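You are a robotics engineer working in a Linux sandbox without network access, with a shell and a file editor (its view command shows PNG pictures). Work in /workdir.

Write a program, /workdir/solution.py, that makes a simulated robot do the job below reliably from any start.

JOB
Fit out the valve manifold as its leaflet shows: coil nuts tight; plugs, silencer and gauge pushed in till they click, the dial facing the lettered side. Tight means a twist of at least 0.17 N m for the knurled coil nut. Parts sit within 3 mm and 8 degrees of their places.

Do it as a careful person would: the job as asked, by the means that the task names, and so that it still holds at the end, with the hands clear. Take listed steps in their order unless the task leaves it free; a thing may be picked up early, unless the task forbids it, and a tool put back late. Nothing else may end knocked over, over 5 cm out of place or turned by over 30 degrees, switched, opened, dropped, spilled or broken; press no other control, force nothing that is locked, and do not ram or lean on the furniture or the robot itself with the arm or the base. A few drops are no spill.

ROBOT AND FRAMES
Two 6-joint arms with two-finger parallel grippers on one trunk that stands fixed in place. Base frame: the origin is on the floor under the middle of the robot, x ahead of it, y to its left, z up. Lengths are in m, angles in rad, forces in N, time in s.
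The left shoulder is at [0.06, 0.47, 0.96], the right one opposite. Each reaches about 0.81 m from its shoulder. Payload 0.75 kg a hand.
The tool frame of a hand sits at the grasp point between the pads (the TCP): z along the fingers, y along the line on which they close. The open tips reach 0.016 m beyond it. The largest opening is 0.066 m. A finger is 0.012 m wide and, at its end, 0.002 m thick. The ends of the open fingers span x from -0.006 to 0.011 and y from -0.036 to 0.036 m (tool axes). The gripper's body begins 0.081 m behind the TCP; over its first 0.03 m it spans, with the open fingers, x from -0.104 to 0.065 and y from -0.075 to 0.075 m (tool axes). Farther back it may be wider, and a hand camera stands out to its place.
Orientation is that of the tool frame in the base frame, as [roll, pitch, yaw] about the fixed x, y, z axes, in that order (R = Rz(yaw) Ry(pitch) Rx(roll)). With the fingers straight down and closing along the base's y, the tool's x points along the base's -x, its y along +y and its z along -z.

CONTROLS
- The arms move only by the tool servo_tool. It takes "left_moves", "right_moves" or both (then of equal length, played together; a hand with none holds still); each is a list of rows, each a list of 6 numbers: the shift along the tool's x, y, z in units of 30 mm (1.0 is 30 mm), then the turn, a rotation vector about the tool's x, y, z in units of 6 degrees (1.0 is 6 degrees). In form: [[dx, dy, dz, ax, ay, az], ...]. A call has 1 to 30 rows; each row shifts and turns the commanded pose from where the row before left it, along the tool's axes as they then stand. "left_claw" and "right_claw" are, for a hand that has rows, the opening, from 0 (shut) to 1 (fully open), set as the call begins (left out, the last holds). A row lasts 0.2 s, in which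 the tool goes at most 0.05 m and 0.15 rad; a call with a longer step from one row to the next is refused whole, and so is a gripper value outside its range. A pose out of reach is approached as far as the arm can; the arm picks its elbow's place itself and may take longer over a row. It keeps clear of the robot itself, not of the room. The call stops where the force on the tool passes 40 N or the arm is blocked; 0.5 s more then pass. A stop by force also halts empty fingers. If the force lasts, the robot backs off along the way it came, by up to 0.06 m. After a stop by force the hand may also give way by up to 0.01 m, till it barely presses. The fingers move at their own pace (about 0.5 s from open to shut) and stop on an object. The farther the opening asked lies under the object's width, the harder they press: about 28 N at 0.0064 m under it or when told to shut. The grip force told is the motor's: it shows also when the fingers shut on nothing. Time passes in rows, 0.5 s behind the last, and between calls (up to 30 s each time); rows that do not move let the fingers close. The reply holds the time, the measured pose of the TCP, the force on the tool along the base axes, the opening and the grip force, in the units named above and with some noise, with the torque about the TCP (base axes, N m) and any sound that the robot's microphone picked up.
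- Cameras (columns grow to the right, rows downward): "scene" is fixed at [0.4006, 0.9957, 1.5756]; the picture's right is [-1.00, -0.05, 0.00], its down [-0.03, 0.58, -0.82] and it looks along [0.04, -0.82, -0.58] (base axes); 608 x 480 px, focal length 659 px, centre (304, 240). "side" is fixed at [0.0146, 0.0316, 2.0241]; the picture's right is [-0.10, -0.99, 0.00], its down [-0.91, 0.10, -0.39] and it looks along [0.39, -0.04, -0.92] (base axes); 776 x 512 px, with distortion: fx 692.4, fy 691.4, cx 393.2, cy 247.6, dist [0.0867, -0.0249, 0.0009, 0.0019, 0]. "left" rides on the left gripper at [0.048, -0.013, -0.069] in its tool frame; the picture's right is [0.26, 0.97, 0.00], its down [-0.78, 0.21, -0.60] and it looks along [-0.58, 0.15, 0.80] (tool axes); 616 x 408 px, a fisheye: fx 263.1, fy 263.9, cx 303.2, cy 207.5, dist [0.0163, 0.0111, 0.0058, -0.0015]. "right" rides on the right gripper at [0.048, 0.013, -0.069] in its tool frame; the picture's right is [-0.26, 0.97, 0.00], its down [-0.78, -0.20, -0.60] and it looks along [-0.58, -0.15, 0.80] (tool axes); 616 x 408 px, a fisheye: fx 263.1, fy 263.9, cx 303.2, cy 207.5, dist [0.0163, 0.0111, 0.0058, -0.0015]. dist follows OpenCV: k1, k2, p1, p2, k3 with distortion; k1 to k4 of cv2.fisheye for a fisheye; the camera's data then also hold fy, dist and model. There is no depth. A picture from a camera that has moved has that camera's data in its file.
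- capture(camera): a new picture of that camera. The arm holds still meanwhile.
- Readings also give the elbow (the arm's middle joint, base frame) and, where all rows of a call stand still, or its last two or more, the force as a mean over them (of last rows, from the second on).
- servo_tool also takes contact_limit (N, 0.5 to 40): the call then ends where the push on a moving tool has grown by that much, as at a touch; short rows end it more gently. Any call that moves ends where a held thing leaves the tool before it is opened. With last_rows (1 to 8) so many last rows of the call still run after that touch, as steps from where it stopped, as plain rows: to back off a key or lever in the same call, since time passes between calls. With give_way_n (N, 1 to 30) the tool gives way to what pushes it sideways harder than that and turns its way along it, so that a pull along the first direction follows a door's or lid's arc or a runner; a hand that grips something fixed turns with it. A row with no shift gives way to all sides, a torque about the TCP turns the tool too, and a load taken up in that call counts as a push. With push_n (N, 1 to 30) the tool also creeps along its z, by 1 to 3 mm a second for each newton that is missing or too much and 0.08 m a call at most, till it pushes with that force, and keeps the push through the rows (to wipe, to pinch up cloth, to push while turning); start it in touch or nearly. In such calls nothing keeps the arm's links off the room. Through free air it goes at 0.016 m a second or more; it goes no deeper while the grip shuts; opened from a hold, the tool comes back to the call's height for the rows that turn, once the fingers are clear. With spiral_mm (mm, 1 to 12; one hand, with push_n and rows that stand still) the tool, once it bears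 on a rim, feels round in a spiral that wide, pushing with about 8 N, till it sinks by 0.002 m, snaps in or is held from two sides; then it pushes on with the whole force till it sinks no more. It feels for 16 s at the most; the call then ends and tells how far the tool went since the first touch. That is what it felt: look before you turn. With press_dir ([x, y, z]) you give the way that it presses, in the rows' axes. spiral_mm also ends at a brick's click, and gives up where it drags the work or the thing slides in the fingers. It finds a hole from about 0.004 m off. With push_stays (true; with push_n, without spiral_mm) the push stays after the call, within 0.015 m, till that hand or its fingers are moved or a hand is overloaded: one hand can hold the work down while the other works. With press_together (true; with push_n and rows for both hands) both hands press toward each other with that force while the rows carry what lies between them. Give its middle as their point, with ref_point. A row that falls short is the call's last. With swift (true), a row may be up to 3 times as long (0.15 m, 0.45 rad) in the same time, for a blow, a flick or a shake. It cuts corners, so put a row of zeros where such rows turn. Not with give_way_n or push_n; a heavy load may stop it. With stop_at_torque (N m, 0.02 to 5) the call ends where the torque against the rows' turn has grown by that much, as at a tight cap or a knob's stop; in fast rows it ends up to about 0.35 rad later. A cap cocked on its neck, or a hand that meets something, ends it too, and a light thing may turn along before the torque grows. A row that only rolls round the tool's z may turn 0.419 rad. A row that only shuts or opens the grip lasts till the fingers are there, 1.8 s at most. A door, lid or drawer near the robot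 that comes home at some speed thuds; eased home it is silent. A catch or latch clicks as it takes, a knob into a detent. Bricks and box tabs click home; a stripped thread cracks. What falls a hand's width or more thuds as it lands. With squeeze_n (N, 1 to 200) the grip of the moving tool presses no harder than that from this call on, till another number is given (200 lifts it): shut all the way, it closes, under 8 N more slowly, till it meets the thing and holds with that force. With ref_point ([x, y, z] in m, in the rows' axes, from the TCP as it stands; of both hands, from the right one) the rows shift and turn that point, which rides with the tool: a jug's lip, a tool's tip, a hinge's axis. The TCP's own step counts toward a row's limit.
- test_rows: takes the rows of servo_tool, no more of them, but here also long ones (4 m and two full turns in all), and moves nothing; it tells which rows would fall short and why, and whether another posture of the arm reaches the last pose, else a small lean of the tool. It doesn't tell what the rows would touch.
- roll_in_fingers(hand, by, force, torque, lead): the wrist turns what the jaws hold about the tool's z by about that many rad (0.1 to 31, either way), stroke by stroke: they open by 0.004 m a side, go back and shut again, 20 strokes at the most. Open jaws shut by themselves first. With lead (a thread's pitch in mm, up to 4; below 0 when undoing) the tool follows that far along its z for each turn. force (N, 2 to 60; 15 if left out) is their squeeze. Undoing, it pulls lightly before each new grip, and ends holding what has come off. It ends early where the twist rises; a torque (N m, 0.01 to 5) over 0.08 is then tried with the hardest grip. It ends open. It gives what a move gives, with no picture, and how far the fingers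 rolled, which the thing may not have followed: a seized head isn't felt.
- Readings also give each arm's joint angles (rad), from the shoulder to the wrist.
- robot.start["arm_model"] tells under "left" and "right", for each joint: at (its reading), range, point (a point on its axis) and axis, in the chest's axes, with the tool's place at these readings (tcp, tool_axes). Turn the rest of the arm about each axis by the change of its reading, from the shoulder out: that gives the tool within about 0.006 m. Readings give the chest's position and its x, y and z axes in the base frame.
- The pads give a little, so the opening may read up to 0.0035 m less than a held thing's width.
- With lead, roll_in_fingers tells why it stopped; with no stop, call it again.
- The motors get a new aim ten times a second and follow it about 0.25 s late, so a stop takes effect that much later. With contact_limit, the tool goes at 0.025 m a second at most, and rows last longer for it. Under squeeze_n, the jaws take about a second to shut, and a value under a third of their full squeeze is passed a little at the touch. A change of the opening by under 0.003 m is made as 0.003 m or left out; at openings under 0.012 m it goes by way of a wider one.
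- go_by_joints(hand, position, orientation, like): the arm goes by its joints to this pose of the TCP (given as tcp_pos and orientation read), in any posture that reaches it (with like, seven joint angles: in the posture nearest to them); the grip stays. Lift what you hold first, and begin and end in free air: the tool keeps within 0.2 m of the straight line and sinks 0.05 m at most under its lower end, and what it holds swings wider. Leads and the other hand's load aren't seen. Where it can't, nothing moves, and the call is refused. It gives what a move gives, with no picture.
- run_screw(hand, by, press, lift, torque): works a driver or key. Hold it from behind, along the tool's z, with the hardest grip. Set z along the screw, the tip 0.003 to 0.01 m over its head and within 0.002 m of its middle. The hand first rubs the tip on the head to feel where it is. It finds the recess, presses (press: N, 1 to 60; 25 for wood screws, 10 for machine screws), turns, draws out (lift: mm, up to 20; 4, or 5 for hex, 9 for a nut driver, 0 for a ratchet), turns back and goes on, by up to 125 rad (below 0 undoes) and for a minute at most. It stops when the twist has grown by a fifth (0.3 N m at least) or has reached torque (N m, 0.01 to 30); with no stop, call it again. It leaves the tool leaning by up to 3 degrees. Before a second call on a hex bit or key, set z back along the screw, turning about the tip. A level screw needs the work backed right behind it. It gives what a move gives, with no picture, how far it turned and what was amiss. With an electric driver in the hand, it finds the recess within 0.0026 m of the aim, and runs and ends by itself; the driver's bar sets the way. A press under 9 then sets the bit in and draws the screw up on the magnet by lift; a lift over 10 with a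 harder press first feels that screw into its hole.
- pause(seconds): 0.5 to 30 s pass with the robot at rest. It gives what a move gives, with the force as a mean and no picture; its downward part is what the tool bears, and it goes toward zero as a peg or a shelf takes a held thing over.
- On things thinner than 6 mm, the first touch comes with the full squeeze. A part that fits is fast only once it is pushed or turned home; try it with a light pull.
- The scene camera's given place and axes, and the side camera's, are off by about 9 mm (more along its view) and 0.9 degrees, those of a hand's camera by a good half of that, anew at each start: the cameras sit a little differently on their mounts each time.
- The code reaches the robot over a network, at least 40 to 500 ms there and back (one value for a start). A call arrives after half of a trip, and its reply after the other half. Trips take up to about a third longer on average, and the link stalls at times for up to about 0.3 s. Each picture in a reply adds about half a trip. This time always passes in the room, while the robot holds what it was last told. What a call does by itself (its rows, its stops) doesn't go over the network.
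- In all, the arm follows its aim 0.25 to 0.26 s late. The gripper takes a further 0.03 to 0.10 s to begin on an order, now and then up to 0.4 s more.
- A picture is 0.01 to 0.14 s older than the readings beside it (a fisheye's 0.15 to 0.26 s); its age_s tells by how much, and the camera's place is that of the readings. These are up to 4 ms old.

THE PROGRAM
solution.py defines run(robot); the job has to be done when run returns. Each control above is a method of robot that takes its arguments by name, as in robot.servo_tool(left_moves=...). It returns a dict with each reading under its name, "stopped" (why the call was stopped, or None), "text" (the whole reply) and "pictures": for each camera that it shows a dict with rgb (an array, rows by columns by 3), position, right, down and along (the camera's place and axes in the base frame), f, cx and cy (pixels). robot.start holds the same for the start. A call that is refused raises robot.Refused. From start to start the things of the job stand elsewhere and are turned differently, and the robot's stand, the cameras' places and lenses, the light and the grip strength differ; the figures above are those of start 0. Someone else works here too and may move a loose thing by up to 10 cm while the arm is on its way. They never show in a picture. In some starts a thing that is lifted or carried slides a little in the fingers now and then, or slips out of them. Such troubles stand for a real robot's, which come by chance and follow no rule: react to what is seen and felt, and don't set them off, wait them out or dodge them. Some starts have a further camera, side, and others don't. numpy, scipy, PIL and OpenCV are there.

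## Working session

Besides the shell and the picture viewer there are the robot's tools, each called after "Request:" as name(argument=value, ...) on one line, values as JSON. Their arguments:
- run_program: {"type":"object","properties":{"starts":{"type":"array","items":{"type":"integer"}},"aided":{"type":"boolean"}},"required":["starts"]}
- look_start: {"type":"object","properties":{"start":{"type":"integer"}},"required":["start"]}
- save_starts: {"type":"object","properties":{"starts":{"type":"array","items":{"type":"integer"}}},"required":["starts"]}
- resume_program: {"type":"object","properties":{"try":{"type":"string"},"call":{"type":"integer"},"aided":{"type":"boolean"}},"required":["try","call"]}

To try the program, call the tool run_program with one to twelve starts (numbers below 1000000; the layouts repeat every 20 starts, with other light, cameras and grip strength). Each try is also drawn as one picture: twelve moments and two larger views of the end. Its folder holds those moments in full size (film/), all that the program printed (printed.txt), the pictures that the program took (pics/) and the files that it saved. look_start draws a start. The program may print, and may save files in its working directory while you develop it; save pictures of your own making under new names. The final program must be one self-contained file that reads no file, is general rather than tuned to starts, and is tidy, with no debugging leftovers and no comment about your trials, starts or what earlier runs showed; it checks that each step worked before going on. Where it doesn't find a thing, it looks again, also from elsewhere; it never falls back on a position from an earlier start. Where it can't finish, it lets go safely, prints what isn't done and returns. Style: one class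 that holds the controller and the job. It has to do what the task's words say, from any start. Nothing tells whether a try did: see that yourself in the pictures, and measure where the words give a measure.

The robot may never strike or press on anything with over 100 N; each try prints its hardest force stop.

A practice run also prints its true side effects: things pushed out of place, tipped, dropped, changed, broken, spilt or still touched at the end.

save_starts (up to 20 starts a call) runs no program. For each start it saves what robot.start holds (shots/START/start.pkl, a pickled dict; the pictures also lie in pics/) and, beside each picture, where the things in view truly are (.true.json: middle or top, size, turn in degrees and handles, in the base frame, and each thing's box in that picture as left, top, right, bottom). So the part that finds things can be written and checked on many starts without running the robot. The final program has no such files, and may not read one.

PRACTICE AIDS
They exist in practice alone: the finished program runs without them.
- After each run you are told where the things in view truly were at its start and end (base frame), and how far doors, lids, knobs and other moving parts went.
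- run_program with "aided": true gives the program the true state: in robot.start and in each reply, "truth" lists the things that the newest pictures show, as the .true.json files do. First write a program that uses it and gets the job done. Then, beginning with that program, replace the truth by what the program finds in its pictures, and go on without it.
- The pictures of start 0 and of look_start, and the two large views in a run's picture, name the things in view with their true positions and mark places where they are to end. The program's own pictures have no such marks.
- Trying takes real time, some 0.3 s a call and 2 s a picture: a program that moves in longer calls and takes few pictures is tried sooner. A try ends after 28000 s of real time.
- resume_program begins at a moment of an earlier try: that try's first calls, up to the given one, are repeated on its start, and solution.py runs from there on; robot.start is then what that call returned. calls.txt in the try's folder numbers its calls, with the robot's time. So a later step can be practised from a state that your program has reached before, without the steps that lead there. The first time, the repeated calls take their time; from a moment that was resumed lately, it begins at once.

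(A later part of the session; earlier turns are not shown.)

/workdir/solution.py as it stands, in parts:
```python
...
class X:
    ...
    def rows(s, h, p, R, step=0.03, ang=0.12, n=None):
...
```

Request:
run_program(starts=[4], aided=true)

```text
start 4: the program ran to its end; ended at 61 s after 60 calls; force stops 0; side effects: none; picture: runs/003_start4/film.png
truly, at the start (base frame, m): solenoid coil middle [0.572, 0.267, 0.766], turned -20.0 degrees; solenoid coil middle [0.577, 0.193, 0.766], turned -98.0 degrees; solenoid coil middle [0.571, 0.121, 0.766], turned -170.0 degrees; knurled coil nut middle [0.49, 0.26, 0.755], turned -90.0 degrees; knurled coil nut middle [0.49, 0.194, 0.755], turned -90.0 degrees; knurled coil nut middle [0.49, 0.128, 0.755], turned -90.0 degrees; pressure gauge middle [0.59, -0.21, 0.787], turned -90.0 degrees; blanking plug middle [0.52, -0.21, 0.772], turned -90.0 degrees; blanking plug middle [0.52, -0.29, 0.772], turned -90.0 degrees; bronze silencer middle [0.59, -0.29, 0.78], turned -90.0 degrees; valve kit board middle [0.52, -0.03, 0.754], turned -90.0 degrees; valve manifold middle [0.55, -0.03, 0.79], turned -90.0 degrees; leaflet middle [0.812, -0.202, 0.873], turned -84.0 degrees
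truly, at the end (base frame, m): solenoid coil middle [0.572, 0.267, 0.766], turned -20.0 degrees; solenoid coil middle [0.577, 0.193, 0.766], turned -98.0 degrees; solenoid coil middle [0.571, 0.121, 0.766], turned -170.0 degrees; knurled coil nut middle [0.49, 0.26, 0.755], turned -90.0 degrees; knurled coil nut middle [0.49, 0.194, 0.755], turned -90.0 degrees; knurled coil nut middle [0.49, 0.128, 0.755], turned -90.0 degrees; pressure gauge middle [0.59, -0.21, 0.787], turned -90.0 degrees; blanking plug middle [0.52, -0.21, 0.772], turned -90.0 degrees; blanking plug middle [0.52, -0.29, 0.772], turned -90.0 degrees; bronze silencer middle [0.59, -0.29, 0.78], turned -90.0 degrees; valve manifold middle [0.55, -0.03, 0.79], turned -90.0 degrees; valve kit board middle [0.52, -0.03, 0.754], turned -90.0 degrees; towel middle [0.796, 0.195, 0.759], its own corners [[0.779, 0.186, 0.741], [0.737, 0.111, 0.752], [0.846, 0.11, 0.741], [0.881, 0.313, 0.741]], 25% lying open; sliding jaw middle [0.61, 0.478, 0.751], turned 92.0 degrees; clamping knob middle [0.697, 0.458, 0.758], turned -90.0 degrees; fixed jaw middle [0.61, 0.542, 0.751], turned 92.0 degrees
3.1, -1.4, 1.8] None
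right t 14.9 err [-150.4   84.5   17.2] [ 0.0194 16.5012  0.1009] F [-2.0, -0.7, 2.3] None
right t 17.2 err [-71.8  81.6   6.8] [-0.0336  7.2766  0.0211] F [-6.2, -2.3, 2.3] None
right t 18.7 err [  12.  -193.6   86.8] [0.3532 6.0158 0.0551] F [-1.3, -2.4, 3.1] None
right t 20.9 err [ -0.8 -19.8  14.1] [-0.2952  1.4887  0.2421] F [-2.8, -1.7, 3.5] None
right t 22.7 err [ -4.1   0.5 -27.2] [-0.9158  1.7754 -0.3331] F [21.5, 9.2, -3.6] None
right t 24.8 err [-0.2  1.1  0.3] [ 0.6514  0.2843 -0.0655] F [21.5, 4.8, -2.6] None
right t 27.3 err [-1.  -4.  -4.2] [-0.6638 -0.5162  0.0883] F [0.3, 0.9, -6.6] None
right t 28.7 err [ 4.3  2.8 30.5] [ 1.0057 -2.6363 -0.0681] F [2.2, 0.6, 4.0] None
right t 29.8 err [-0.2  2.5 -0.4] [0.435  0.001  0.2631] F [3.5, 0.5, 5.0] None
right t 31.4 err [ -3.5  -3.5 -20.2] [-1.0035  2.4082 -0.1846] F [13.6, 5.4, -3.6] None
right t 32.3 err [-1.3  0.1 -0.6] [-0.0339 -0.1146  0.0912] F [13.6, 6.1, -3.5] None
right t 34.3 err [-0.3 -1.2 17.3] [ 0.7264 -1.7741  0.3316] F [-13.4, -11.1, -2.6] None
right t 36.2 err [-15.1 -64.3   9.8] [ 0.2062 -1.0886  0.0359] F [-8.1, -6.8, -0.2] None
right t 37.2 err [-15.1 -64.3   9.8] [ 0.2062 -1.0886  0.0359] F [-8.0, -5.5, 0.1] None
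right t 38.5 err [-15.1 -64.2  49.7] [ 0.2062 -1.0886  0.0359] F [0.2, 0.4, 3.2] None
right t 39.5 err [-15.6 -63.6  47.6] [ 0.1483 -0.9741 -0.0221] F [-5.7, -6.1, 1.5] None
right t 41.5 err [ 0.5 -0.7 -1.1] [-0.2058 -0.1148  0.091 ] F [-5.3, -5.9, 1.6] None
right t 42.4 err [ 0.7 -0.1 -0.4] [-0.0912 -0.1719  0.0338] F [-2.6, -4.7, 2.8] None
right t 44.4 err [ -3.7  -4.1 -22.1] [-1.3083  1.8896 -0.436 ] F [10.4, 15.1, -5.1] None
right t 45.4 err [-0.1  1.1  0. ] [-0.189  -0.2867  0.0679] F [10.1, 14.3, -4.8] None
right t 47.7 err [-2.3 -1.  -3.4] [0.0335 0.2292 0.2058] F [-0.3, 0.3, -5.5] None
right t 50.1 err [1.4 1.3 8.5] [ 1.4087 -1.089  -0.0206] F [9.6, 6.6, 1.3] None
left t 52.6 err [0.5 2.1 5.6] [-0.3203 -0.4585  0.0327] F [-13.9, 8.6, -3.1] None
left t 53.6 err [ 1.  -1.2  0.2] [ 0.0912 -0.1719 -0.0338] F [-15.9, 10.9, -2.8] None
left t 55.3 err [ 1.7 -1.7  5.1] [ 0.0233 -0.2865 -0.0339] F [2.1, -1.5, 3.0] None
left t 56.3 err [-1.4 -0.5 -1.4] [ 0.0342  0.2865 -0.0913] F [-1.1, 0.5, 3.3] None
left t 57.8 err [ -3.1   4.2 -21.4] [1.1745 1.894  0.3009] F [12.2, -7.5, -5.9] None
left t 58.8 err [-0.1  0.6 -0.1] [-0.0913 -0.2292 -0.0235] F [11.1, -6.7, -5.1] None
left t 61.2 err [-3.2  1.  -4.5] [0.0912 0.0573 0.0339] F [1.1, -0.1, -5.6] None
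```

```bash
cd /workdir/runs/003_start4; ls . pics; head -c 6000 printed.txt; cat calls.txt | head -20
```

```text
.:
calls.txt
film
film.png
log.pkl
pics
printed.txt
solution.py

pics:
000_left.json
000_left.png
000_right.json
000_right.png
000_scene.json
000_scene.png
000_side.json
000_side.png
010_right.json
010_right.png
011_scene.json
011_scene.png
012_side.json
012_side.png
014_right.json
014_right.png
016_right.json
016_right.png
018_right.json
018_right.png
021_right.json
021_right.png
023_right.json
023_right.png
025_right.json
025_right.png
028_right.json
028_right.png
030_right.json
030_right.png
035_right.json
035_right.png
038_right.json
038_right.png
041_right.json
041_right.png
044_right.json
044_right.png
048_right.json
048_right.png
051_right.json
051_right.png
055_right.json
055_right.png
061_left.json
061_left.png
064_left.json
064_left.png
068_left.json
068_left.png
['Refused', 'start']
time: 1.0
left_tcp_pos: [0.3266, 0.138, 1.0608]
left_orientation: [3.131, -0.007, 3.141]
left_wrist_force: [2.0, -2.9, 3.5]
left_mean force: [1.97, -3.09, 3.3]
left_wrist_torque: [0.27, 0.15, 0.02]
left_gripper_width: 0.066
left_gripper_force: 0.2
left_joint angles: [0.894, 0.239, 0.0, 1.253, 0.0, 1.66, 0.894]
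left_elbow: [0.1411, 0.3688, 1.237]
right_tcp_pos: [0.3938, -0.141, 0.9736]
right_orientation: [-3.131, -0.007, -3.14]
right_wrist_force: [0.9, 0.6, 0.4]
right_mean force: [0.63, 0.17, 1.33]
right_wrist_torque: [0.0, 0.14, 0.04]
right_gripper_width: 0.066
right_gripper_force: 0.1
right_joint angles: [0.78, 0.408, 0.0, 1.292, -0.002, 1.456, 0.777]
right_elbow: [0.1841, -0.3481, 1.2121]
right joints allow a turn about the tool's z of: [2.269, -3.84]
chest position: [-0.0, 0.0001, 0.96]
chest axes: [[1.0, 0.0, 0.0], [0.0, 1.0, 0.0], [0.0, 0.0, 1.0]] dict_keys(['stopped', 'text', 'time', 'left_tcp_pos', 'left_orientation', 'left_wrist_force', 'left_mean force', 'left_wrist_torque', 'left_gripper_width', 'left_gripper_force', 'left_joint angles', 'left_elbow', 'right_tcp_pos', 'right_orientation', 'right_wrist_force', 'right_mean force', 'right_wrist_torque', 'right_gripper_width', 'right_gripper_force', 'right_joint angles', 'right_elbow', "right joints allow a turn about the tool's z of", 'chest position', 'chest axes', 'truth', 'pictures']) dict_keys([])
time: 2.0
left_tcp_pos: [0.3267, 0.138, 1.0607]
left_orientation: [3.131, -0.007, 3.141]
left_wrist_force: [1.2, -2.1, 3.1]
left_mean force: [1.84, -2.75, 2.4]
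left_wrist_torque: [0.25, 0.17, 0.0]
left_gripper_width: 0.066
left_gripper_force: 0.0
left_joint angles: [0.894, 0.239, 0.0, 1.253, 0.0, 1.66, 0.894]
left_elbow: [0.1411, 0.3688, 1.237]
right_tcp_pos: [0.3938, -0.141, 0.9736]
right_orientation: [-3.131, -0.007, -3.14]
right_wrist_force: [0.5, 0.0, 0.7]
right_mean force: [0.65, 0.07, 0.53]
right_wrist_torque: [-0.01, 0.11, 0.01]
right_gripper_width: 0.066
right_gripper_force: 0.0
right_joint angles: [0.78, 0.408, 0.0, 1.292, -0.002, 1.456, 0.777]
right_elbow: [0.1841, -0.3481, 1.2121]
right joints allow a turn about the tool's z of: [2.269, -3.84]
chest position: [-0.0, 0.0001, 0.96]
chest axes: [[1.0, 0.0, 0.0], [0.0, 1.0, 0.0], [0.0, 0.0, 1.0]]
{'stopped': None, 'text': 'right hand would fall short: row 5, 6, 7, 8, 9, 10, 11, 12, 13, 14, 15, 16, 17, 18, 19, 20 (row 5: the arm is stretched; short by 0.024 m and 0.0 rad; no clear posture reaches the last pose from here)', 'right hand would fall short': 'row 5, 6, 7, 8, 9, 10, 11, 12, 13, 14, 15, 16, 17, 18, 19, 20 (row 5: the arm is stretched; short by 0.024 m and 0.0 rad; no clear posture reaches the last pose from here)', 'truth': [{'name': 'solenoid coil', 'centre': [0.572, 0.267, 0.766], 'size': [0.03, 0.046, 0.037], 'yaw': -20.0, 'tilt': 0, 'foot_top_z': [0.748, 0.785]}, {'name': 'solenoid coil', 'centre': [0.577, 0.193, 0.766], 'size': [0.03, 0.046, 0.037], 'yaw': -98.0, 'tilt': 0, 'foot_top_z': [0.748, 0.785]}, {'name': 'solenoid coil', 'centre': [0.571, 0.121, 0.766], 'size': [0.03, 0.046, 0.037], 'yaw': -170.0, 'tilt': 0, 'foot_top_z': [0.748, 0.785]}, {'name': 'knurled coil nut', 'centre': [0.49, 0.26, 0.755], 'size': [0.023, 0.023, 0.014], 'yaw': -90.0, 'tilt': 0, 'foot_top_z': [0.748, 0.762]}, {'name': 'knurled coil nut', 'centre': [0.49, 0.194, 0.755], 'size':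 [0.023, 0.023, 0.014], 'yaw': -90.0, 'tilt': 0, 'foot_top_z': [0.748, 0.762]}, {'name': 'knurled coil nut', 'centre': [0.49, 0.128, 0.755], 'size': [0.023, 0.023, 0.014], 'yaw': -90.0, 'tilt': 0, 'foot_top_z': [0.748, 0.762]}, {'name': 'pressure gauge', 'centre': [0.59, -0.21, 0.787], 'size': [0.04, 0.022, 0.061], 'yaw': -90.0, 'tilt': 0, 'foot_top_z': [0.757, 0.818]}, {'name': 'blanking plug', 'centre': [0.52, -0.21, 0.772], 'size': [0.016, 0.016, 0.031], 'yaw': -90.0, 'tilt': 0, 'foot_top_z': [0.757, 0.788]}, {'name': 'blanking plug', 'centre': [0.52, -0.29, 0.772], 'size': [0.016, 0.016, 0.031], 'yaw': -90.0, 'tilt': 0, 'foot_top_z': [0.757, 0.788]}, {'name': 'bronze silencer', 'centre': [0.59, -0.29, 0.78], 'size': [0.019, 0.019, 0.047], 'yaw': -90.0, 'tilt': 0, 'foot_top_z': [0.757, 0.804]}, {'name': 'valve kit board', 'centre': [0.52, -0.03, 0.754], 'size': [0.676, 0.296, 0.028], 'yaw': -90.0, 'tilt': 0, 'foot_top_z': [0.74, 0.768]}, {'name': 'valve manifold', 'centre': [0.55, -0.03, 0.79], 'size': [0.216, 0.108, 0.085], 'yaw': -90.0, 'tilt': 0, 'foot_top_z': [0.748, 0.833]}, {'name': 'leaflet', 'centre': [0.812, -0.202, 0.873], 'size': [0.42, 0.193, 0.265], 'yaw': -84.0, 'tilt': 0, 'foot_top_z': [0.74, 1.005]}], 'pictures': {}}
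left t 4.7 err [ 0.5 -1.1 -3.9] [-0.0906  0.8022 -0.0906] F [9.3, -5.1, 1.6] None
left t 5.8 err [-0.1  0.7 -0.5] [-0.3778  0.2864  0.0349] F [8.6, -3.8, 1.3] None
right t 7.6 err [-2.  -0.3  4.1] [ 0.3206 -0.114   0.2062] F [-15.1, -8.7, -5.4] None
right t 8.6 err [0.4 0.8 0.7] [ 0.2059  0.1144 -0.0915] F [-15.7, -9.3, -4.7] None
right t 9.6 err [ 1.7  0.8 -0.2] [ 0.2056 -0.2866 -0.0907] F [4.5, 4.5, 3.8] None
taken
right t 12.2 err [-143.9 -107.3   19.7] [ 0.0739 18.3918 -0.311 ] F [-5.4, -4.8, 0.8] None
right t 13.5 err [-153.1   -7.6   19. ] [-0.0461 18.1629 -0.2873] F [-3.1, -1.4, 1.8] None
right t 14.9 err [-150.4   84.5   17.2] [ 0.0194 16.5012  0.1009] F [-2.0, -0.7, 2.3] None
right t 17.2 err [-71.8  81.6   6.8] [-0.0336  7.2766  0.0211] F [-6.2, -2.3, 2.3] None
right t 18.7 err [  12.  -193.6   86.8] [0.3532 6.0158 0.0551] F [-1.3, -2.4, 3.1] None
right t 20.9 err [ -0.8 -19.8  14.1] [-0.2952  1.4887  0.2421] F [-2.8, -1.7, 3.5] None
right t 22.7 err [ -4.1   0.5 -27.2] [-0.9158  1.7754 -0.3331] F [21.5, 9.2, -3.6] None
right t 24.8 err [-0.2  1.1  0.3] [ 0.6514  0.2843 -0.0655] F [21.5, 4.8, -2.6] None
right t 27.3 err [-1.  -4.  -4.2] [-0.6638 -0.5162  0.0883] F [0.3, 0.9, -6.6] None
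right t 28.7 err [ 4.3  2.8 30.5] [ 1.0057 -2.6363 -0.0681] F [2.2, 0.6, 4.0] None
right t 29.8 err [-0.2  2.5 -0.4] [0.435  0.001  0.2631] F [3.5, 0.5, 5.0] None
r1 1.0 s servo_tool
2 2.0 s servo_tool
3 2.3 s test_rows
4 4.7 s servo_tool
5 5.8 s servo_tool
6 7.6 s servo_tool
7 8.6 s servo_tool
8 9.6 s servo_tool
9 9.8 s capture
10 10.2 s capture
11 10.5 s capture
12 12.2 s servo_tool
13 12.4 s capture
14 13.5 s servo_tool
15 13.8 s capture
16 14.9 s servo_tool
17 15.1 s capture
18 17.2 s servo_tool
19 17.5 s capture
20 18.7 s servo_tool
```

View /workdir/runs/003_start4/film.png

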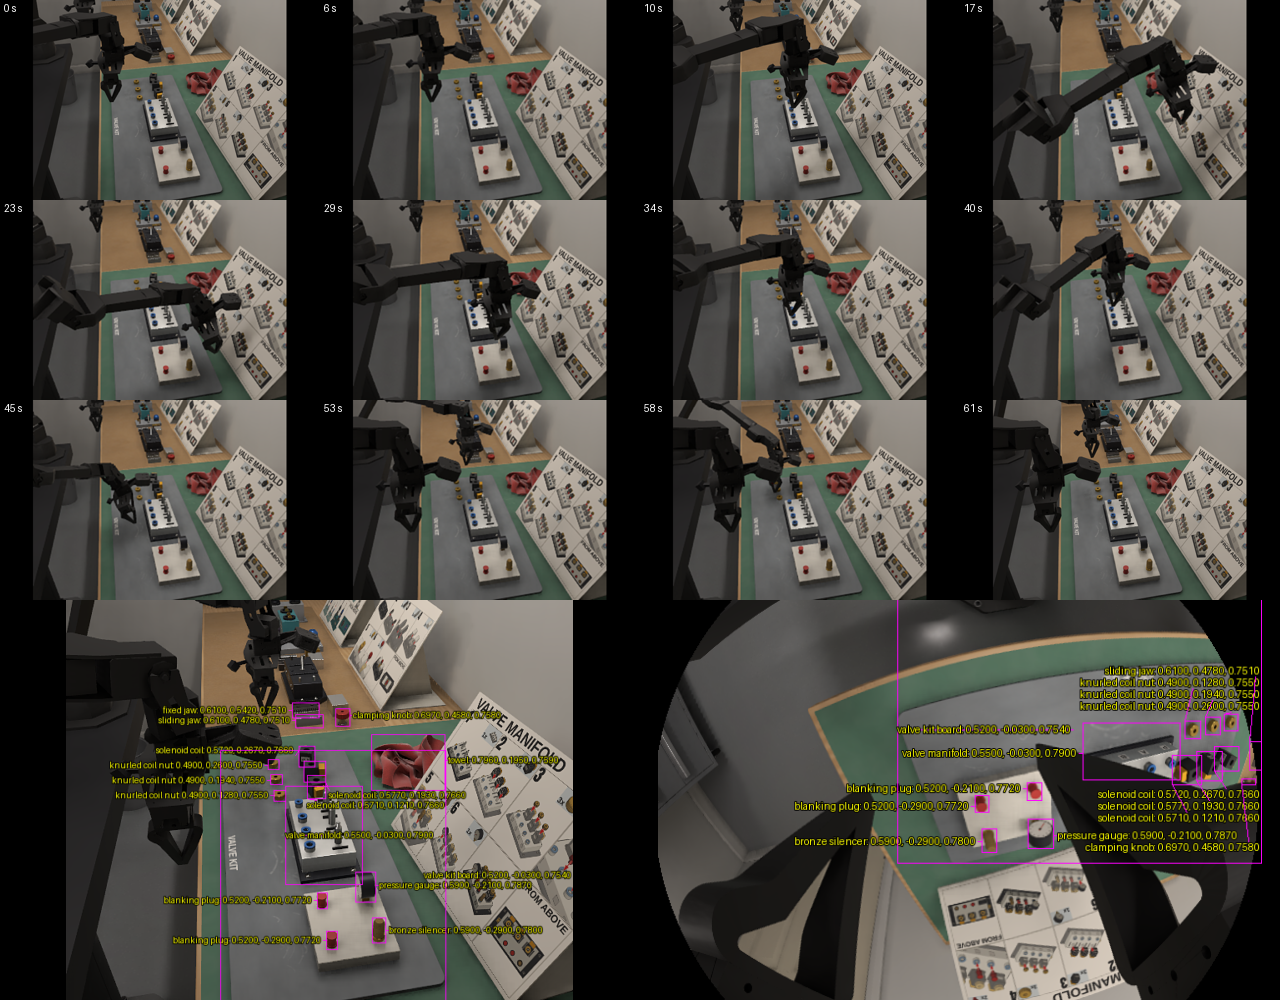

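```bash
cd /workdir/runs/003_start4/pics; python3 - <<'E'
import cv2,numpy as np
def m(names,out,sc=1.5):
    ims=[cv2.resize(cv2.rotate(cv2.imread(n+'.png'),cv2.ROTATE_180),None,fx=sc,fy=sc,interpolation=cv2.INTER_CUBIC) for n in names]
    cv2.imwrite(out,np.vstack([np.hstack(ims[i:i+2]) for i in range(0,len(ims),2)]))
m(['021_right','023_right','025_right','028_right'],'/workdir/pics/a.png')
m(['044_right','048_right','051_right','055_right'],'/workdir/pics/b.png')
m(['035_right','038_right','064_left','068_left'],'/workdir/pics/c.png')
E
```

```text
(no output)
```

View /workdir/pics/a.png

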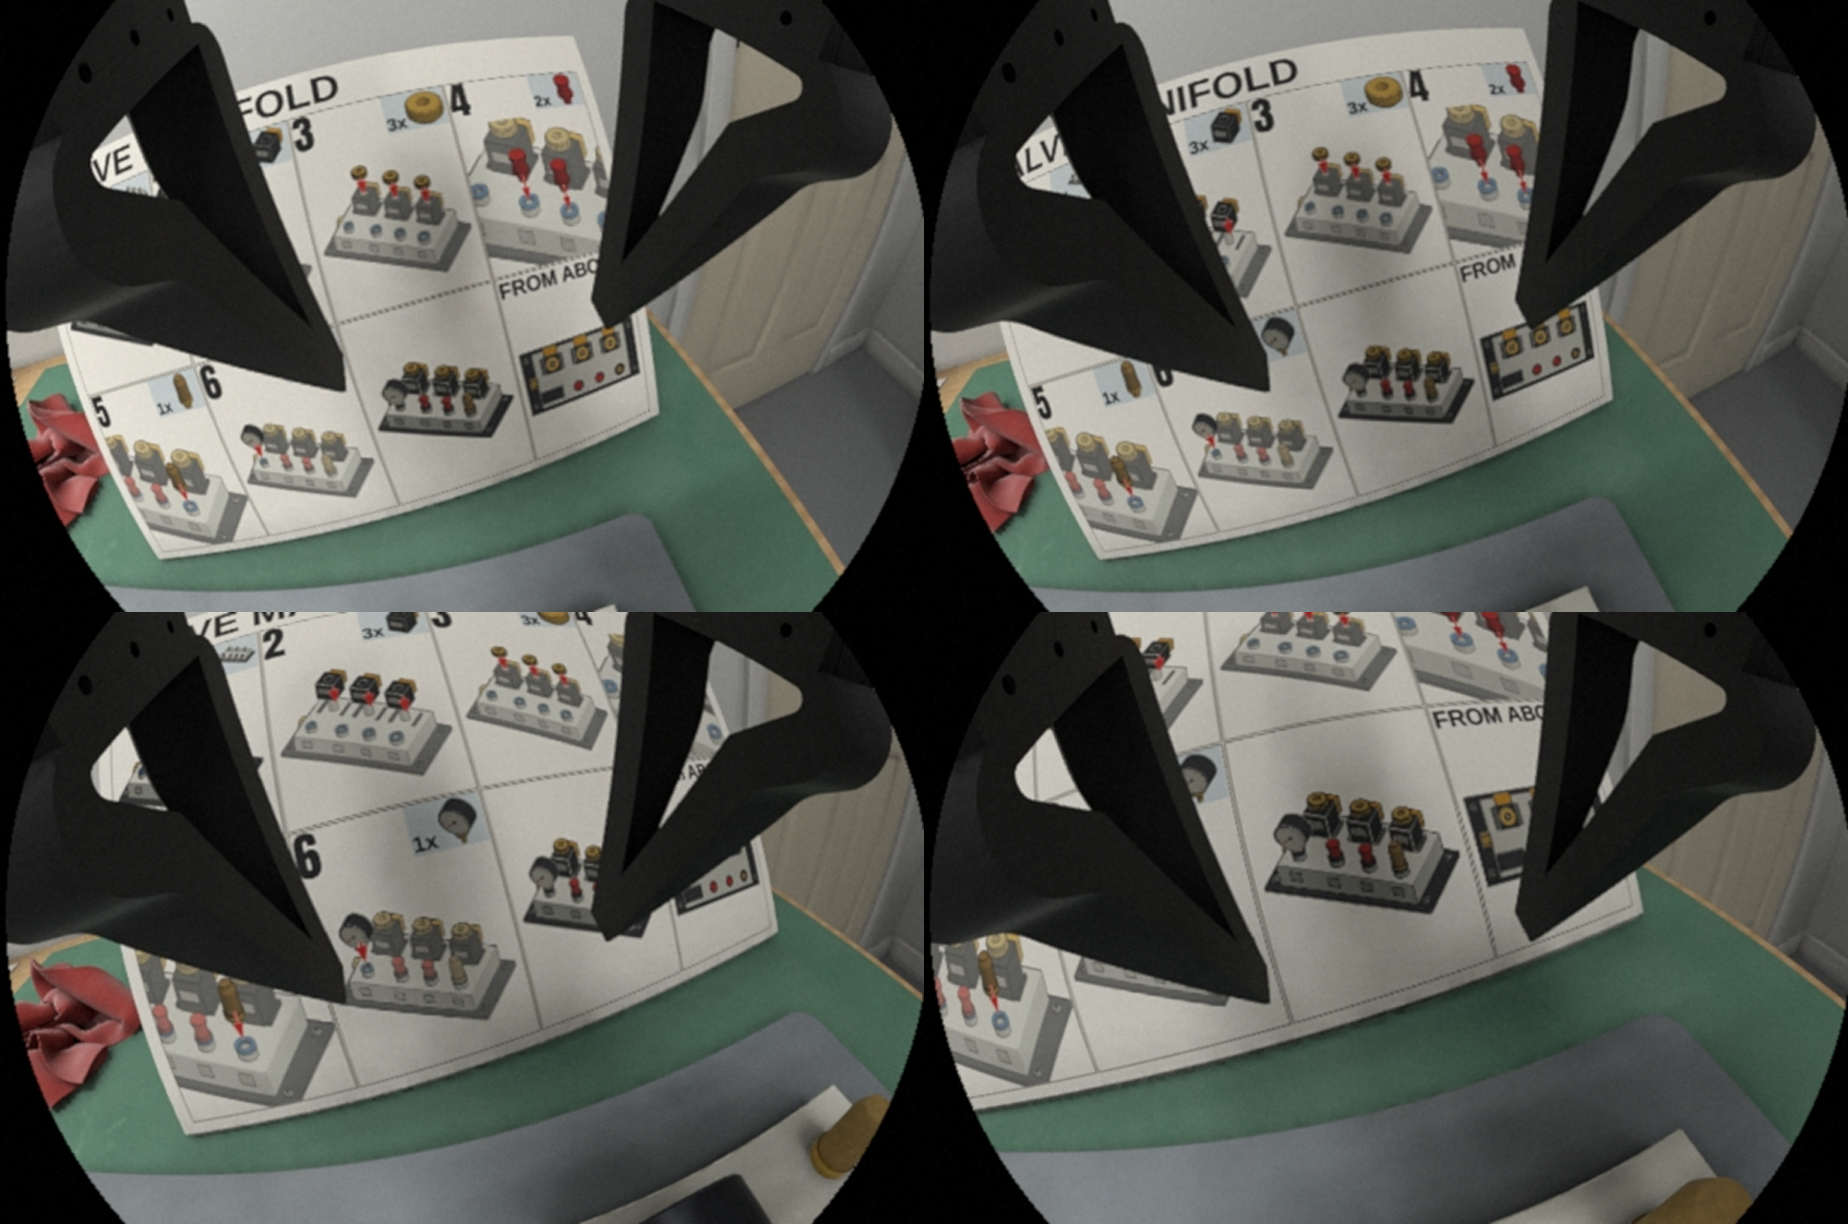

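View /workdir/pics/b.png

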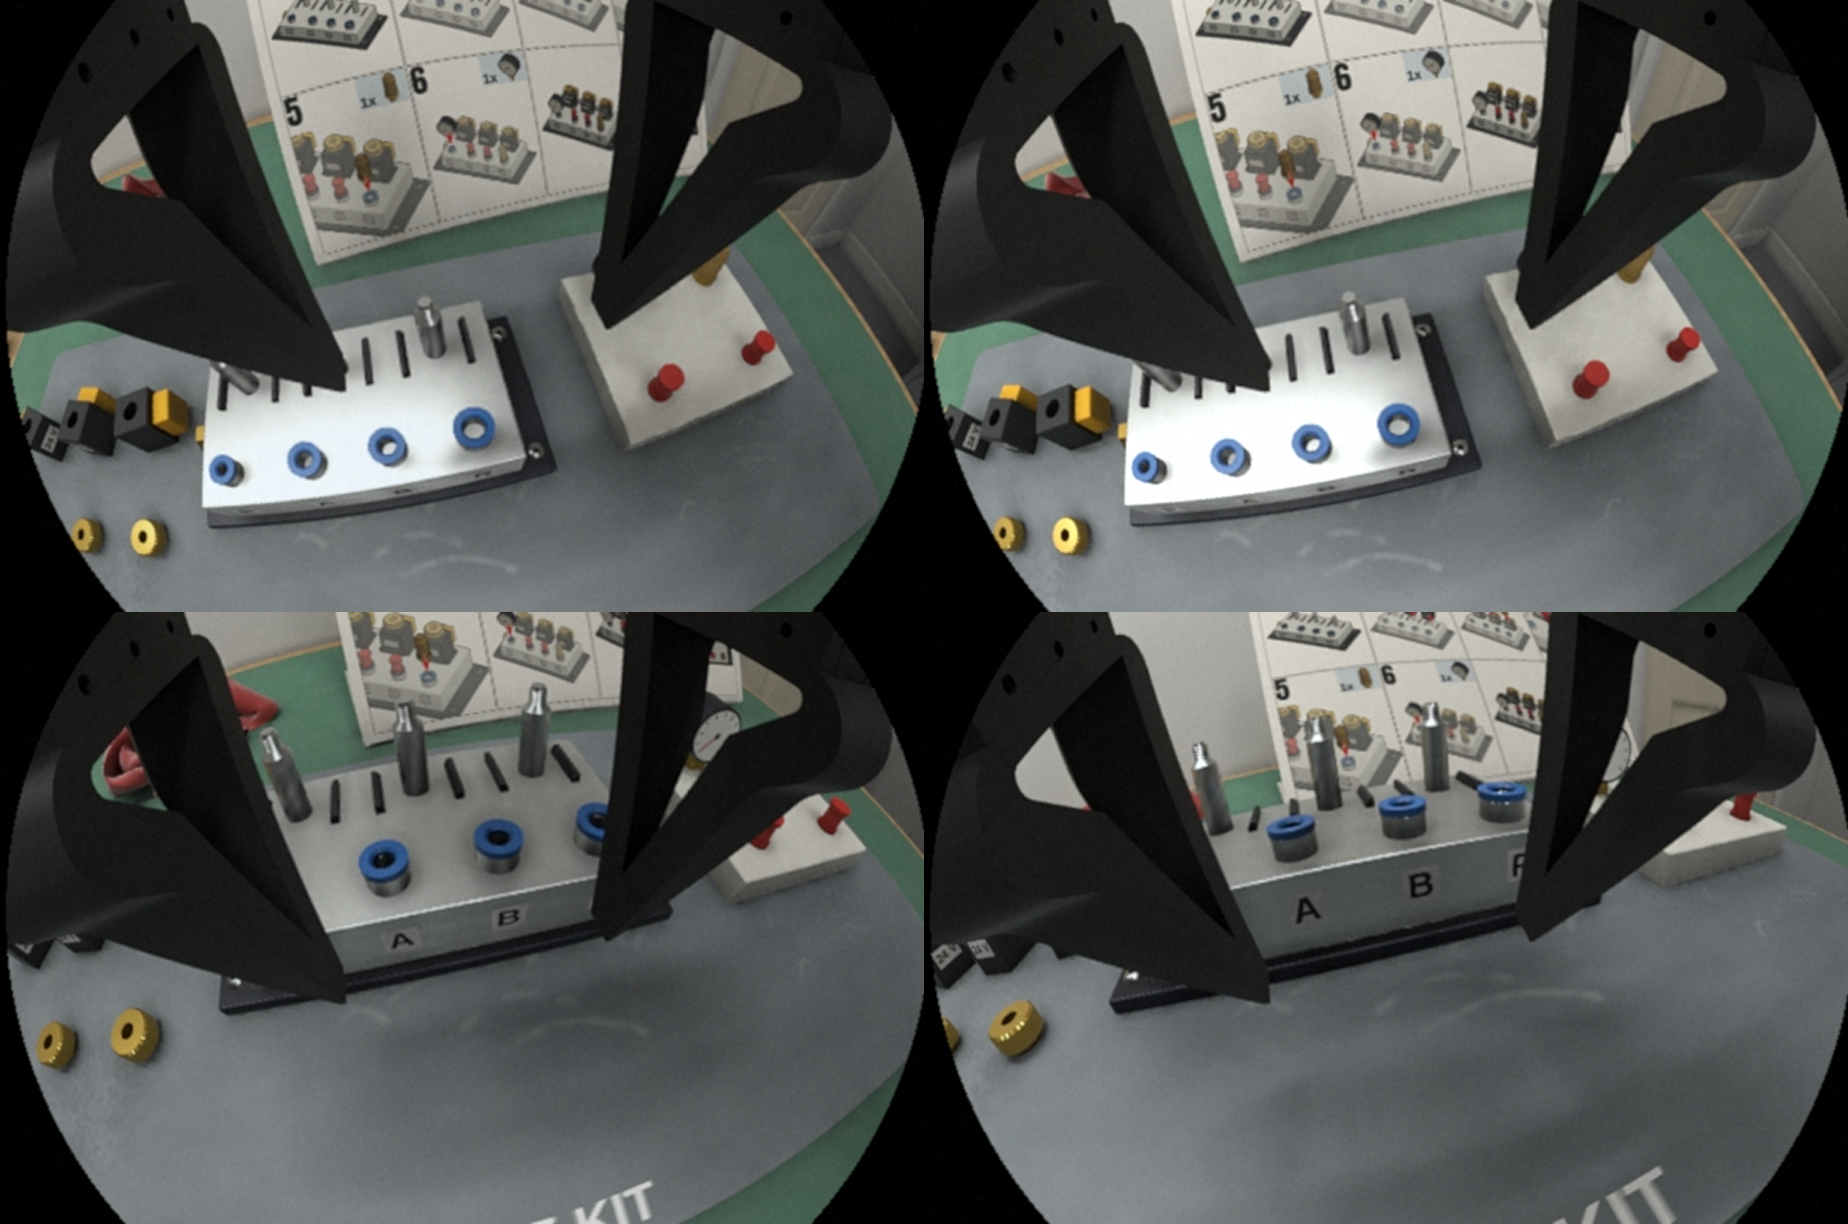

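View /workdir/pics/c.png

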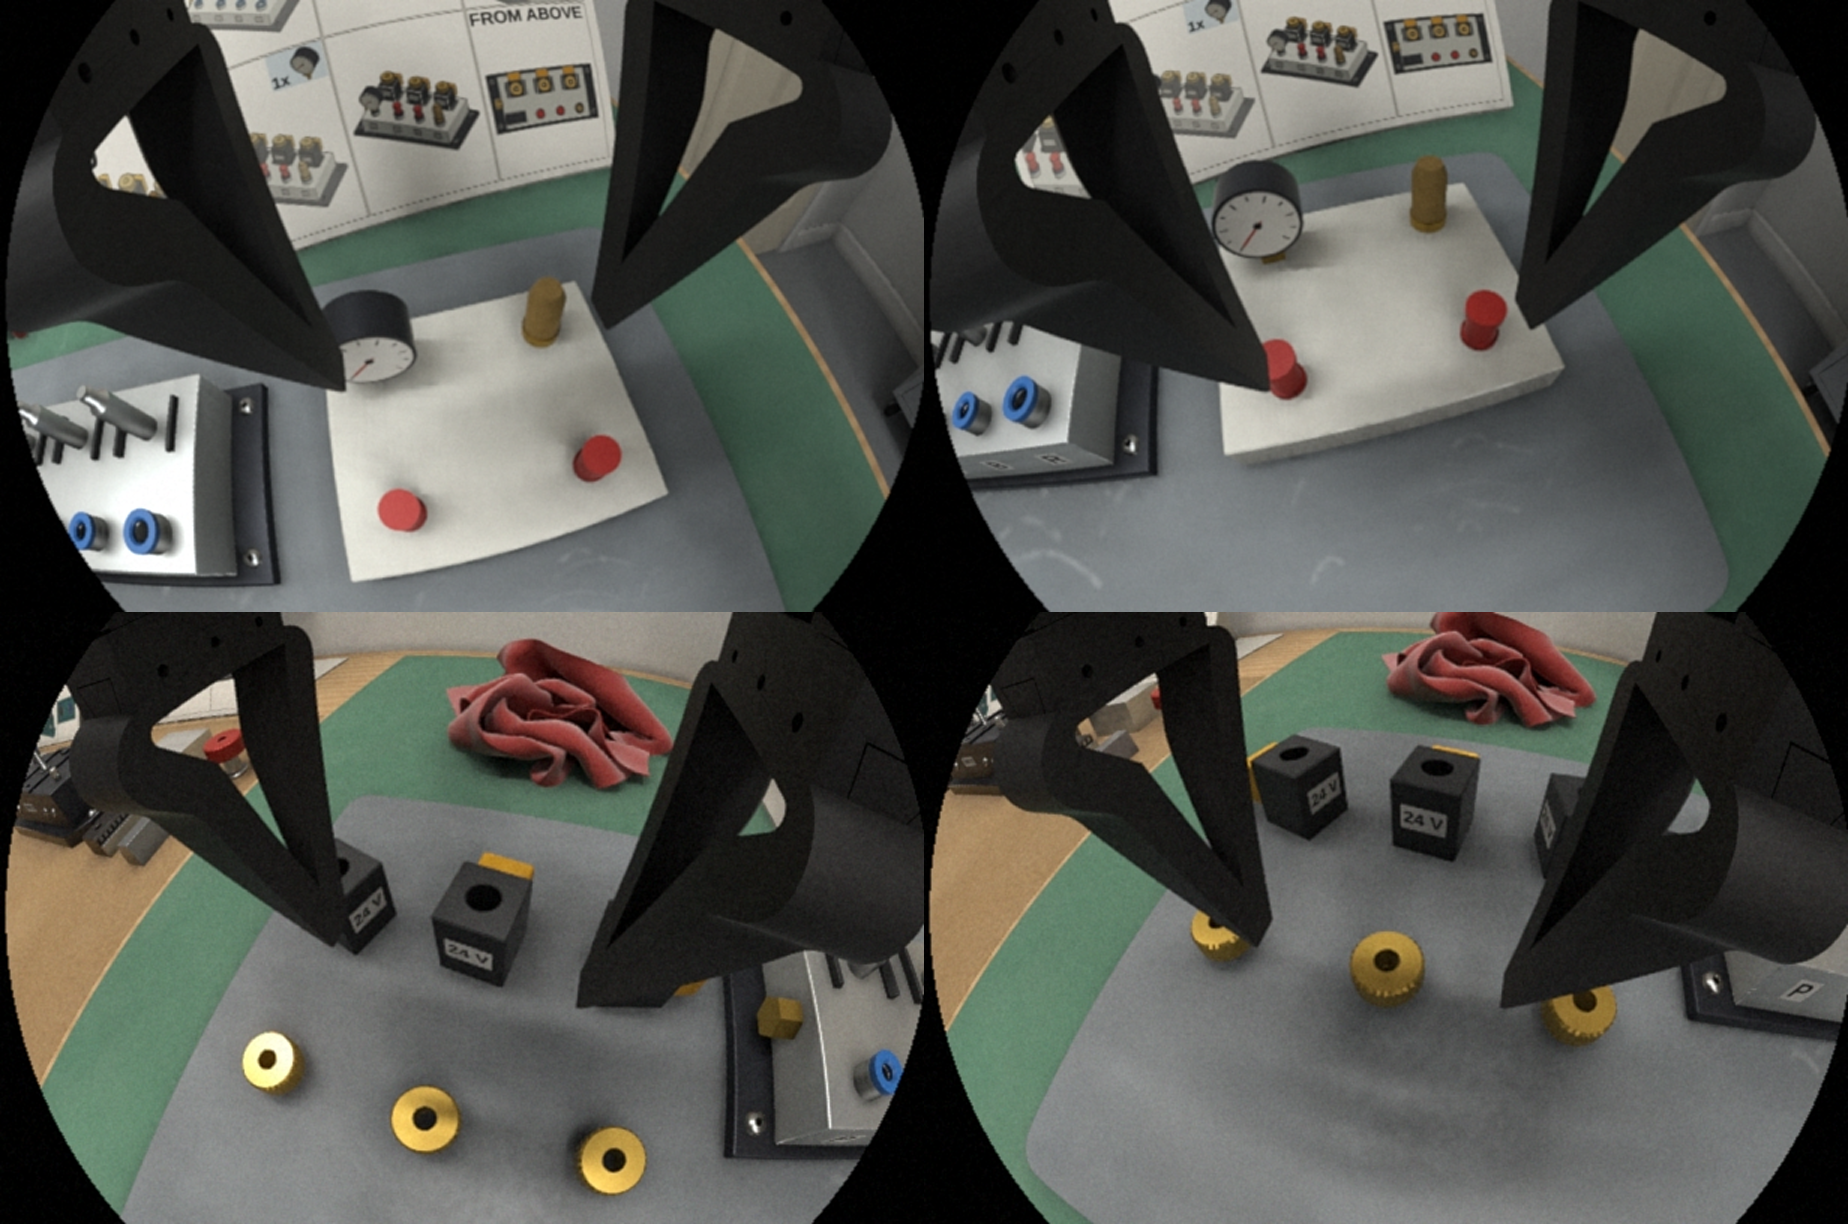

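```bash
cd /workdir/dev; cat > explib.py <<'E'
import numpy as np, pickle, cv2, time
from scipy.spatial.transform import Rotation as Rot
np.set_printoptions(precision=4, suppress=True, linewidth=160)
DOWN = np.diag([-1.0, 1.0, -1.0])
def rz(a): return Rot.from_euler('z', a).as_matrix()
def ry(a): return Rot.from_euler('y', a).as_matrix()
def rx(a): return Rot.from_euler('x', a).as_matrix()
def rv(v): return Rot.from_rotvec(v).as_matrix()
def lg(R): return Rot.from_matrix(R).as_rotvec()
J6 = [0, 1, 3, 4, 5, 6]
class Kin:
    def __init__(s, m, chest):
        s.q0 = np.array(m['at'])[J6]; s.pt = np.array(m['point'])[J6] + chest
        a = np.array(m['axis'])[J6]; s.ax = a / np.linalg.norm(a, axis=1)[:, None]
        s.p0 = np.array(m['tcp']) + chest; s.R0 = Rot.from_matrix(np.array(m['tool_axes']).T).as_matrix()
        s.rng = np.array(m['range'])[J6]
    def fk(s, q, jac=False):
        R = np.eye(3); t = np.zeros(3); A = []; P = []
        for i in range(6):
            A.append(R @ s.ax[i]); P.append(R @ s.pt[i] + t)
            Ri = rv(s.ax[i] * (q[i] - s.q0[i]))
            t = t + R @ (s.pt[i] - Ri @ s.pt[i]); R = R @ Ri
        p = R @ s.p0 + t; R = R @ s.R0
        if not jac: return p, R
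        A = np.array(A)
        return p, R, np.vstack([np.cross(A, p - np.array(P)).T, A.T])
    def ik(s, p, R, q):
        q = np.array(q, float)
        for k in range(60):
            a, B, J = s.fk(q, True)
            e = np.r_[p - a, lg(R @ B.T)]
            if np.abs(e).max() < 1e-7: break
            d = np.linalg.solve(J.T @ J + 1e-6 * np.eye(6), J.T @ e)
            q += d * min(1, 0.3 / np.abs(d).max()); q[2] = max(q[2], 0.21)
        return q, np.abs(e).max()
class X:
    def __init__(s, robot):
        s.r = robot; s.last = robot.start; s.log = [('start', {}, robot.start, None)]
        am = robot.start['arm_model']
        s.k = {h: Kin(am[h], np.array([0, 0, 0.96])) for h in ('left', 'right')}
        s.qc = {h: s.q(h) for h in s.k}
    def q(s, h):
        return s.k[h].ik(*s.pose(h), np.array(s.last[h + '_joint angles'])[J6])[0]
    def call(s, name, **kw):
        try:
            o = getattr(s.r, name)(**kw)
        except s.r.Refused as e:
            print('REFUSED', name, e); return None
        s.log.append((name, kw, o, dict(s.qc)))
        if 'left_tcp_pos' in o: s.last = o
        return o
    def pose(s, h):
        return np.array(s.last[h + '_tcp_pos']), Rot.from_euler('xyz', s.last[h + '_orientation']).as_matrix()
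    def path(s, h, poses, **kw):
        p0, R0 = s.k[h].fk(s.qc[h]); rows = []
        for p, R in poses:
            rows.append([float(v) for v in np.r_[R0.T @ (p - p0) / 0.03, lg(R0.T @ R) / np.radians(6)]]); p0, R0 = p, R
            s.qc[h], e = s.k[h].ik(p, R, s.qc[h])
            if e > 1e-4: print('unreachable', p)
        while rows:
            o = s.call('servo_tool', **{h + '_moves': rows[:30]}, **kw); rows = rows[30:]
        return o
    def go(s, h, p, R, step=0.03, ang=0.12, quiet=False, **kw):
        p = np.array(p, float); p0, R0 = s.k[h].fk(s.qc[h]); w = lg(R0.T @ R)
        n = int(max(1, np.ceil(np.linalg.norm(p - p0) / step), np.ceil(np.linalg.norm(w) / ang)))
        o = s.path(h, [(p0 + (p - p0) * i / n, R0 @ rv(w * i / n)) for i in range(1, n + 1)], **kw)
        q, Q = s.pose(h)
        if not quiet: print(h, 't', s.last['time'], 'err', (q - p) * 1000, np.degrees(lg(Q @ R.T)), 'F', s.last[h + '_wrist_force'], s.last['stopped'])
        return o
    def goq(s, h, q, n=1, **kw):
        q0 = s.qc[h].copy()
        return s.path(h, [s.k[h].fk(q0 + (q - q0) * i / n) for i in range(1, n + 1)], **kw)
    def shot(s, cam):
        return s.call('capture', camera=cam)
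    def save(s):
        pickle.dump(s.log, open('log.pkl', 'wb'))
def lean(yaw, tilt): return rz(yaw) @ ry(-tilt) @ DOWN
E
cat > e2.py <<'E'
def run(robot):
    x = X(robot); D = np.radians
    for h in x.k: print(h, x.k[h].fk(np.array(x.last[h + '_joint angles'])[J6]), x.pose(h))
    x.go('left', [0.35, 0.35, 1.0], DOWN)
    h = 'right'
    x.go(h, [0.5, -0.08, 0.92], lean(D(30), D(35)))
    for j in range(6):
        q0 = x.qc[h].copy()
        for d in [1, 2, 3, 4, 5, 4, 3, 2, 1, 0, -1, -2, -3, -4, -5, -4, -3, -2, -1, 0]:
            q = q0.copy(); q[j] += d * (0.012 if j < 3 else 0.02)
            x.goq(h, q)
            if abs(d) == 5: x.shot(h)
    for p, yaw, t in [([0.55, -0.08, 0.88], 30, 35), ([0.52, -0.08, 0.85], 30, 35), ([0.51, -0.03, 0.85], 20, 45), ([0.52, -0.01, 0.87], 40, 35), ([0.50, 0.02, 0.85], 40, 40),
                      ([0.49, -0.08, 0.83], 0, 45), ([0.49, -0.05, 0.89], 0, 10), ([0.51, -0.12, 0.87], 40, 5), ([0.55, -0.12, 0.87], 80, 35)]:
        x.go(h, p, lean(D(yaw), D(t))); x.shot(h)
    x.go(h, [0.48, -0.1, 0.87], lean(D(20), D(40)), right_claw=0.0); x.shot(h)
    x.go(h, [0.46, -0.03, 0.785], lean(D(20), D(40))); x.shot(h)
    o = x.go(h, [0.55, -0.03, 0.785], lean(D(20), D(40)), step=0.005, contact_limit=25); print(o['text'])
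    o = x.shot('scene'); print([t for t in o['truth'] if 'valve' in t['name']])
    x.shot(h)
    x.call('servo_tool', right_moves=[[0, 0, -1, 0, 0, 0]] * 3)
    x.save()
E
cat explib.py e2.py > ../solution.py
```

```text
(no output)
```

Request:
run_program(starts=[6], aided=true)

```text
start 6: the program ran to its end; ended at 194 s after 160 calls; force stops 0; side effects: none; picture: runs/004_start6/film.png
truly, at the start (base frame, m): solenoid coil middle [0.572, 0.267, 0.766], turned -20.0 degrees; solenoid coil middle [0.577, 0.193, 0.766], turned -98.0 degrees; solenoid coil middle [0.571, 0.121, 0.766], turned -170.0 degrees; knurled coil nut middle [0.49, 0.26, 0.755], turned -90.0 degrees; knurled coil nut middle [0.49, 0.194, 0.755], turned -90.0 degrees; knurled coil nut middle [0.49, 0.128, 0.755], turned -90.0 degrees; pressure gauge middle [0.59, -0.21, 0.787], turned -90.0 degrees; blanking plug middle [0.52, -0.21, 0.772], turned -90.0 degrees; blanking plug middle [0.52, -0.29, 0.772], turned -90.0 degrees; bronze silencer middle [0.59, -0.29, 0.78], turned -90.0 degrees; valve manifold middle [0.55, -0.03, 0.79], turned -90.0 degrees; valve kit board middle [0.52, -0.03, 0.754], turned -90.0 degrees
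truly, at the end (base frame, m): solenoid coil middle [0.572, 0.267, 0.766], turned -20.0 degrees; solenoid coil middle [0.577, 0.193, 0.766], turned -98.0 degrees; solenoid coil middle [0.571, 0.121, 0.766], turned -170.0 degrees; knurled coil nut middle [0.49, 0.26, 0.755], turned -90.0 degrees; knurled coil nut middle [0.49, 0.194, 0.755], turned -90.0 degrees; knurled coil nut middle [0.49, 0.128, 0.755], turned -90.0 degrees; pressure gauge middle [0.59, -0.21, 0.787], turned -90.0 degrees; blanking plug middle [0.52, -0.21, 0.772], turned -90.0 degrees; blanking plug middle [0.52, -0.29, 0.772], turned -90.0 degrees; bronze silencer middle [0.59, -0.29, 0.78], turned -90.0 degrees; valve kit board middle [0.52, -0.03, 0.754], turned -90.0 degrees; valve manifold middle [0.554, -0.03, 0.79], turned -91.0 degrees; sliding jaw middle [0.61, 0.478, 0.751], turned 92.0 degrees; fixed jaw middle [0.61, 0.542, 0.751], turned 92.0 degrees; leaflet middle [0.809, -0.211, 0.873], turned -90.0 degrees; towel middle [0.796, 0.195, 0.759], its own corners [[0.779, 0.186, 0.741], [0.737, 0.111, 0.752], [0.846, 0.11, 0.741], [0.881, 0.313, 0.741]], 25% lying open
.2699  0.3421 -0.5207] F [-4.5, -4.4, 1.6] None
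right t 159.0 err [-3.4  0.9 -1.4] [-0.0084  0.4487 -0.1366] F [-10.2, -9.0, 1.8] None
right t 161.1 err [ 1.5 -0.3 -8.5] [-0.2478  0.7736 -0.2845] F [7.0, 5.5, 0.7] None
right t 163.4 err [ 0.3 -1.6  1.1] [ 0.5691  0.5315 -0.0038] F [-8.1, -10.0, 2.6] None
right t 165.9 err [-1.8  1.   0.1] [ 0.0214 -0.1417 -0.0833] F [-11.5, -11.8, 1.5] None
right t 167.9 err [2.8 1.5 5.2] [ 0.2854  0.2467 -0.2874] F [1.2, 3.3, 3.8] None
right t 170.9 err [ -0.1  -0.8 -19.5] [-0.9354  1.16    0.1593] F [8.4, 10.0, -6.5] None
right t 173.8 err [-0.1  1.5  0.8] [ 0.484  -0.3141 -0.119 ] F [-14.8, -15.4, -2.0] None
right t 176.7 err [ -2.8   0.9 -21.5] [-1.1288  1.7642 -0.3564] F [17.7, 14.2, -1.5] None
right t 180.0 err [-1.   1.7 -7.2] [-0.1299  0.5292 -0.0351] F [1.2, 1.6, 0.4] None
right t 183.6 err [ -0.3  -0.6 -16.1] [-0.5809  1.3818  0.1443] F [6.0, 6.1, -4.7] None
right t 186.1 err [ 1.2 -1.6  2.1] [0.4348 0.1649 0.0765] F [-5.1, -8.3, 5.1] None
right t 191.0 err [-45.5  20.8  -9.9] [0.195  1.6773 2.444 ] F [5.9, 5.8, -1.1] stopped in row 16 (right hand): the force on the tool changed by as much as was asked; the commanded pose now lies on the row's line, as far along as the tool got
time: 191.0
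left_tcp_pos: [0.35, 0.3495, 1.0006]
left_orientation: [-3.138, 0.0, -3.138]
left_wrist_force: [-0.3, -0.1, 0.1]
left_wrist_torque: [0.02, 0.01, 0.01]
left_gripper_width: 0.0659
left_gripper_force: 0.2
left_joint angles: [0.391, -0.127, 0.0, 1.915, 0.003, 1.353, 0.393]
left_elbow: [0.08, 0.462, 1.2651]
right_tcp_pos: [0.5045, -0.0092, 0.7751]
right_orientation: [3.124, 0.672, -2.761]
right_wrist_force: [5.9, 5.8, -1.1]
right_wrist_torque: [0.02, 0.05, -0.03]
right_gripper_width: 0.0
right_gripper_force: 25.6
right_joint angles: [0.894, 0.923, 0.0, 1.216, -0.674, 0.483, 1.028]
right_elbow: [0.2319, -0.2548, 1.093]
right joints allow a turn about the tool's z of: [1.92, -4.014]
chest position: [-0.0001, 0.0001, 0.9599]
chest axes: [[1.0, 0.0, 0.0], [0.0, 1.0, 0.0], [0.0, 0.0, 1.0]]
stopped in row 16 (right hand): the force on the tool changed by as much as was asked; the commanded pose now lies on the row's line, as far along as the tool got
[{'name': 'valve manifold', 'centre': [0.554, -0.03, 0.79], 'size': [0.216, 0.108, 0.085], 'yaw': -91.0, 'tilt': 0, 'foot_top_z': [0.748, 0.833]}, {'name': 'valve kit board', 'centre': [0.52, -0.03, 0.754], 'size': [0.676, 0.296, 0.028], 'yaw': -90.0, 'tilt': 0, 'foot_top_z': [0.74, 0.768]}]
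```

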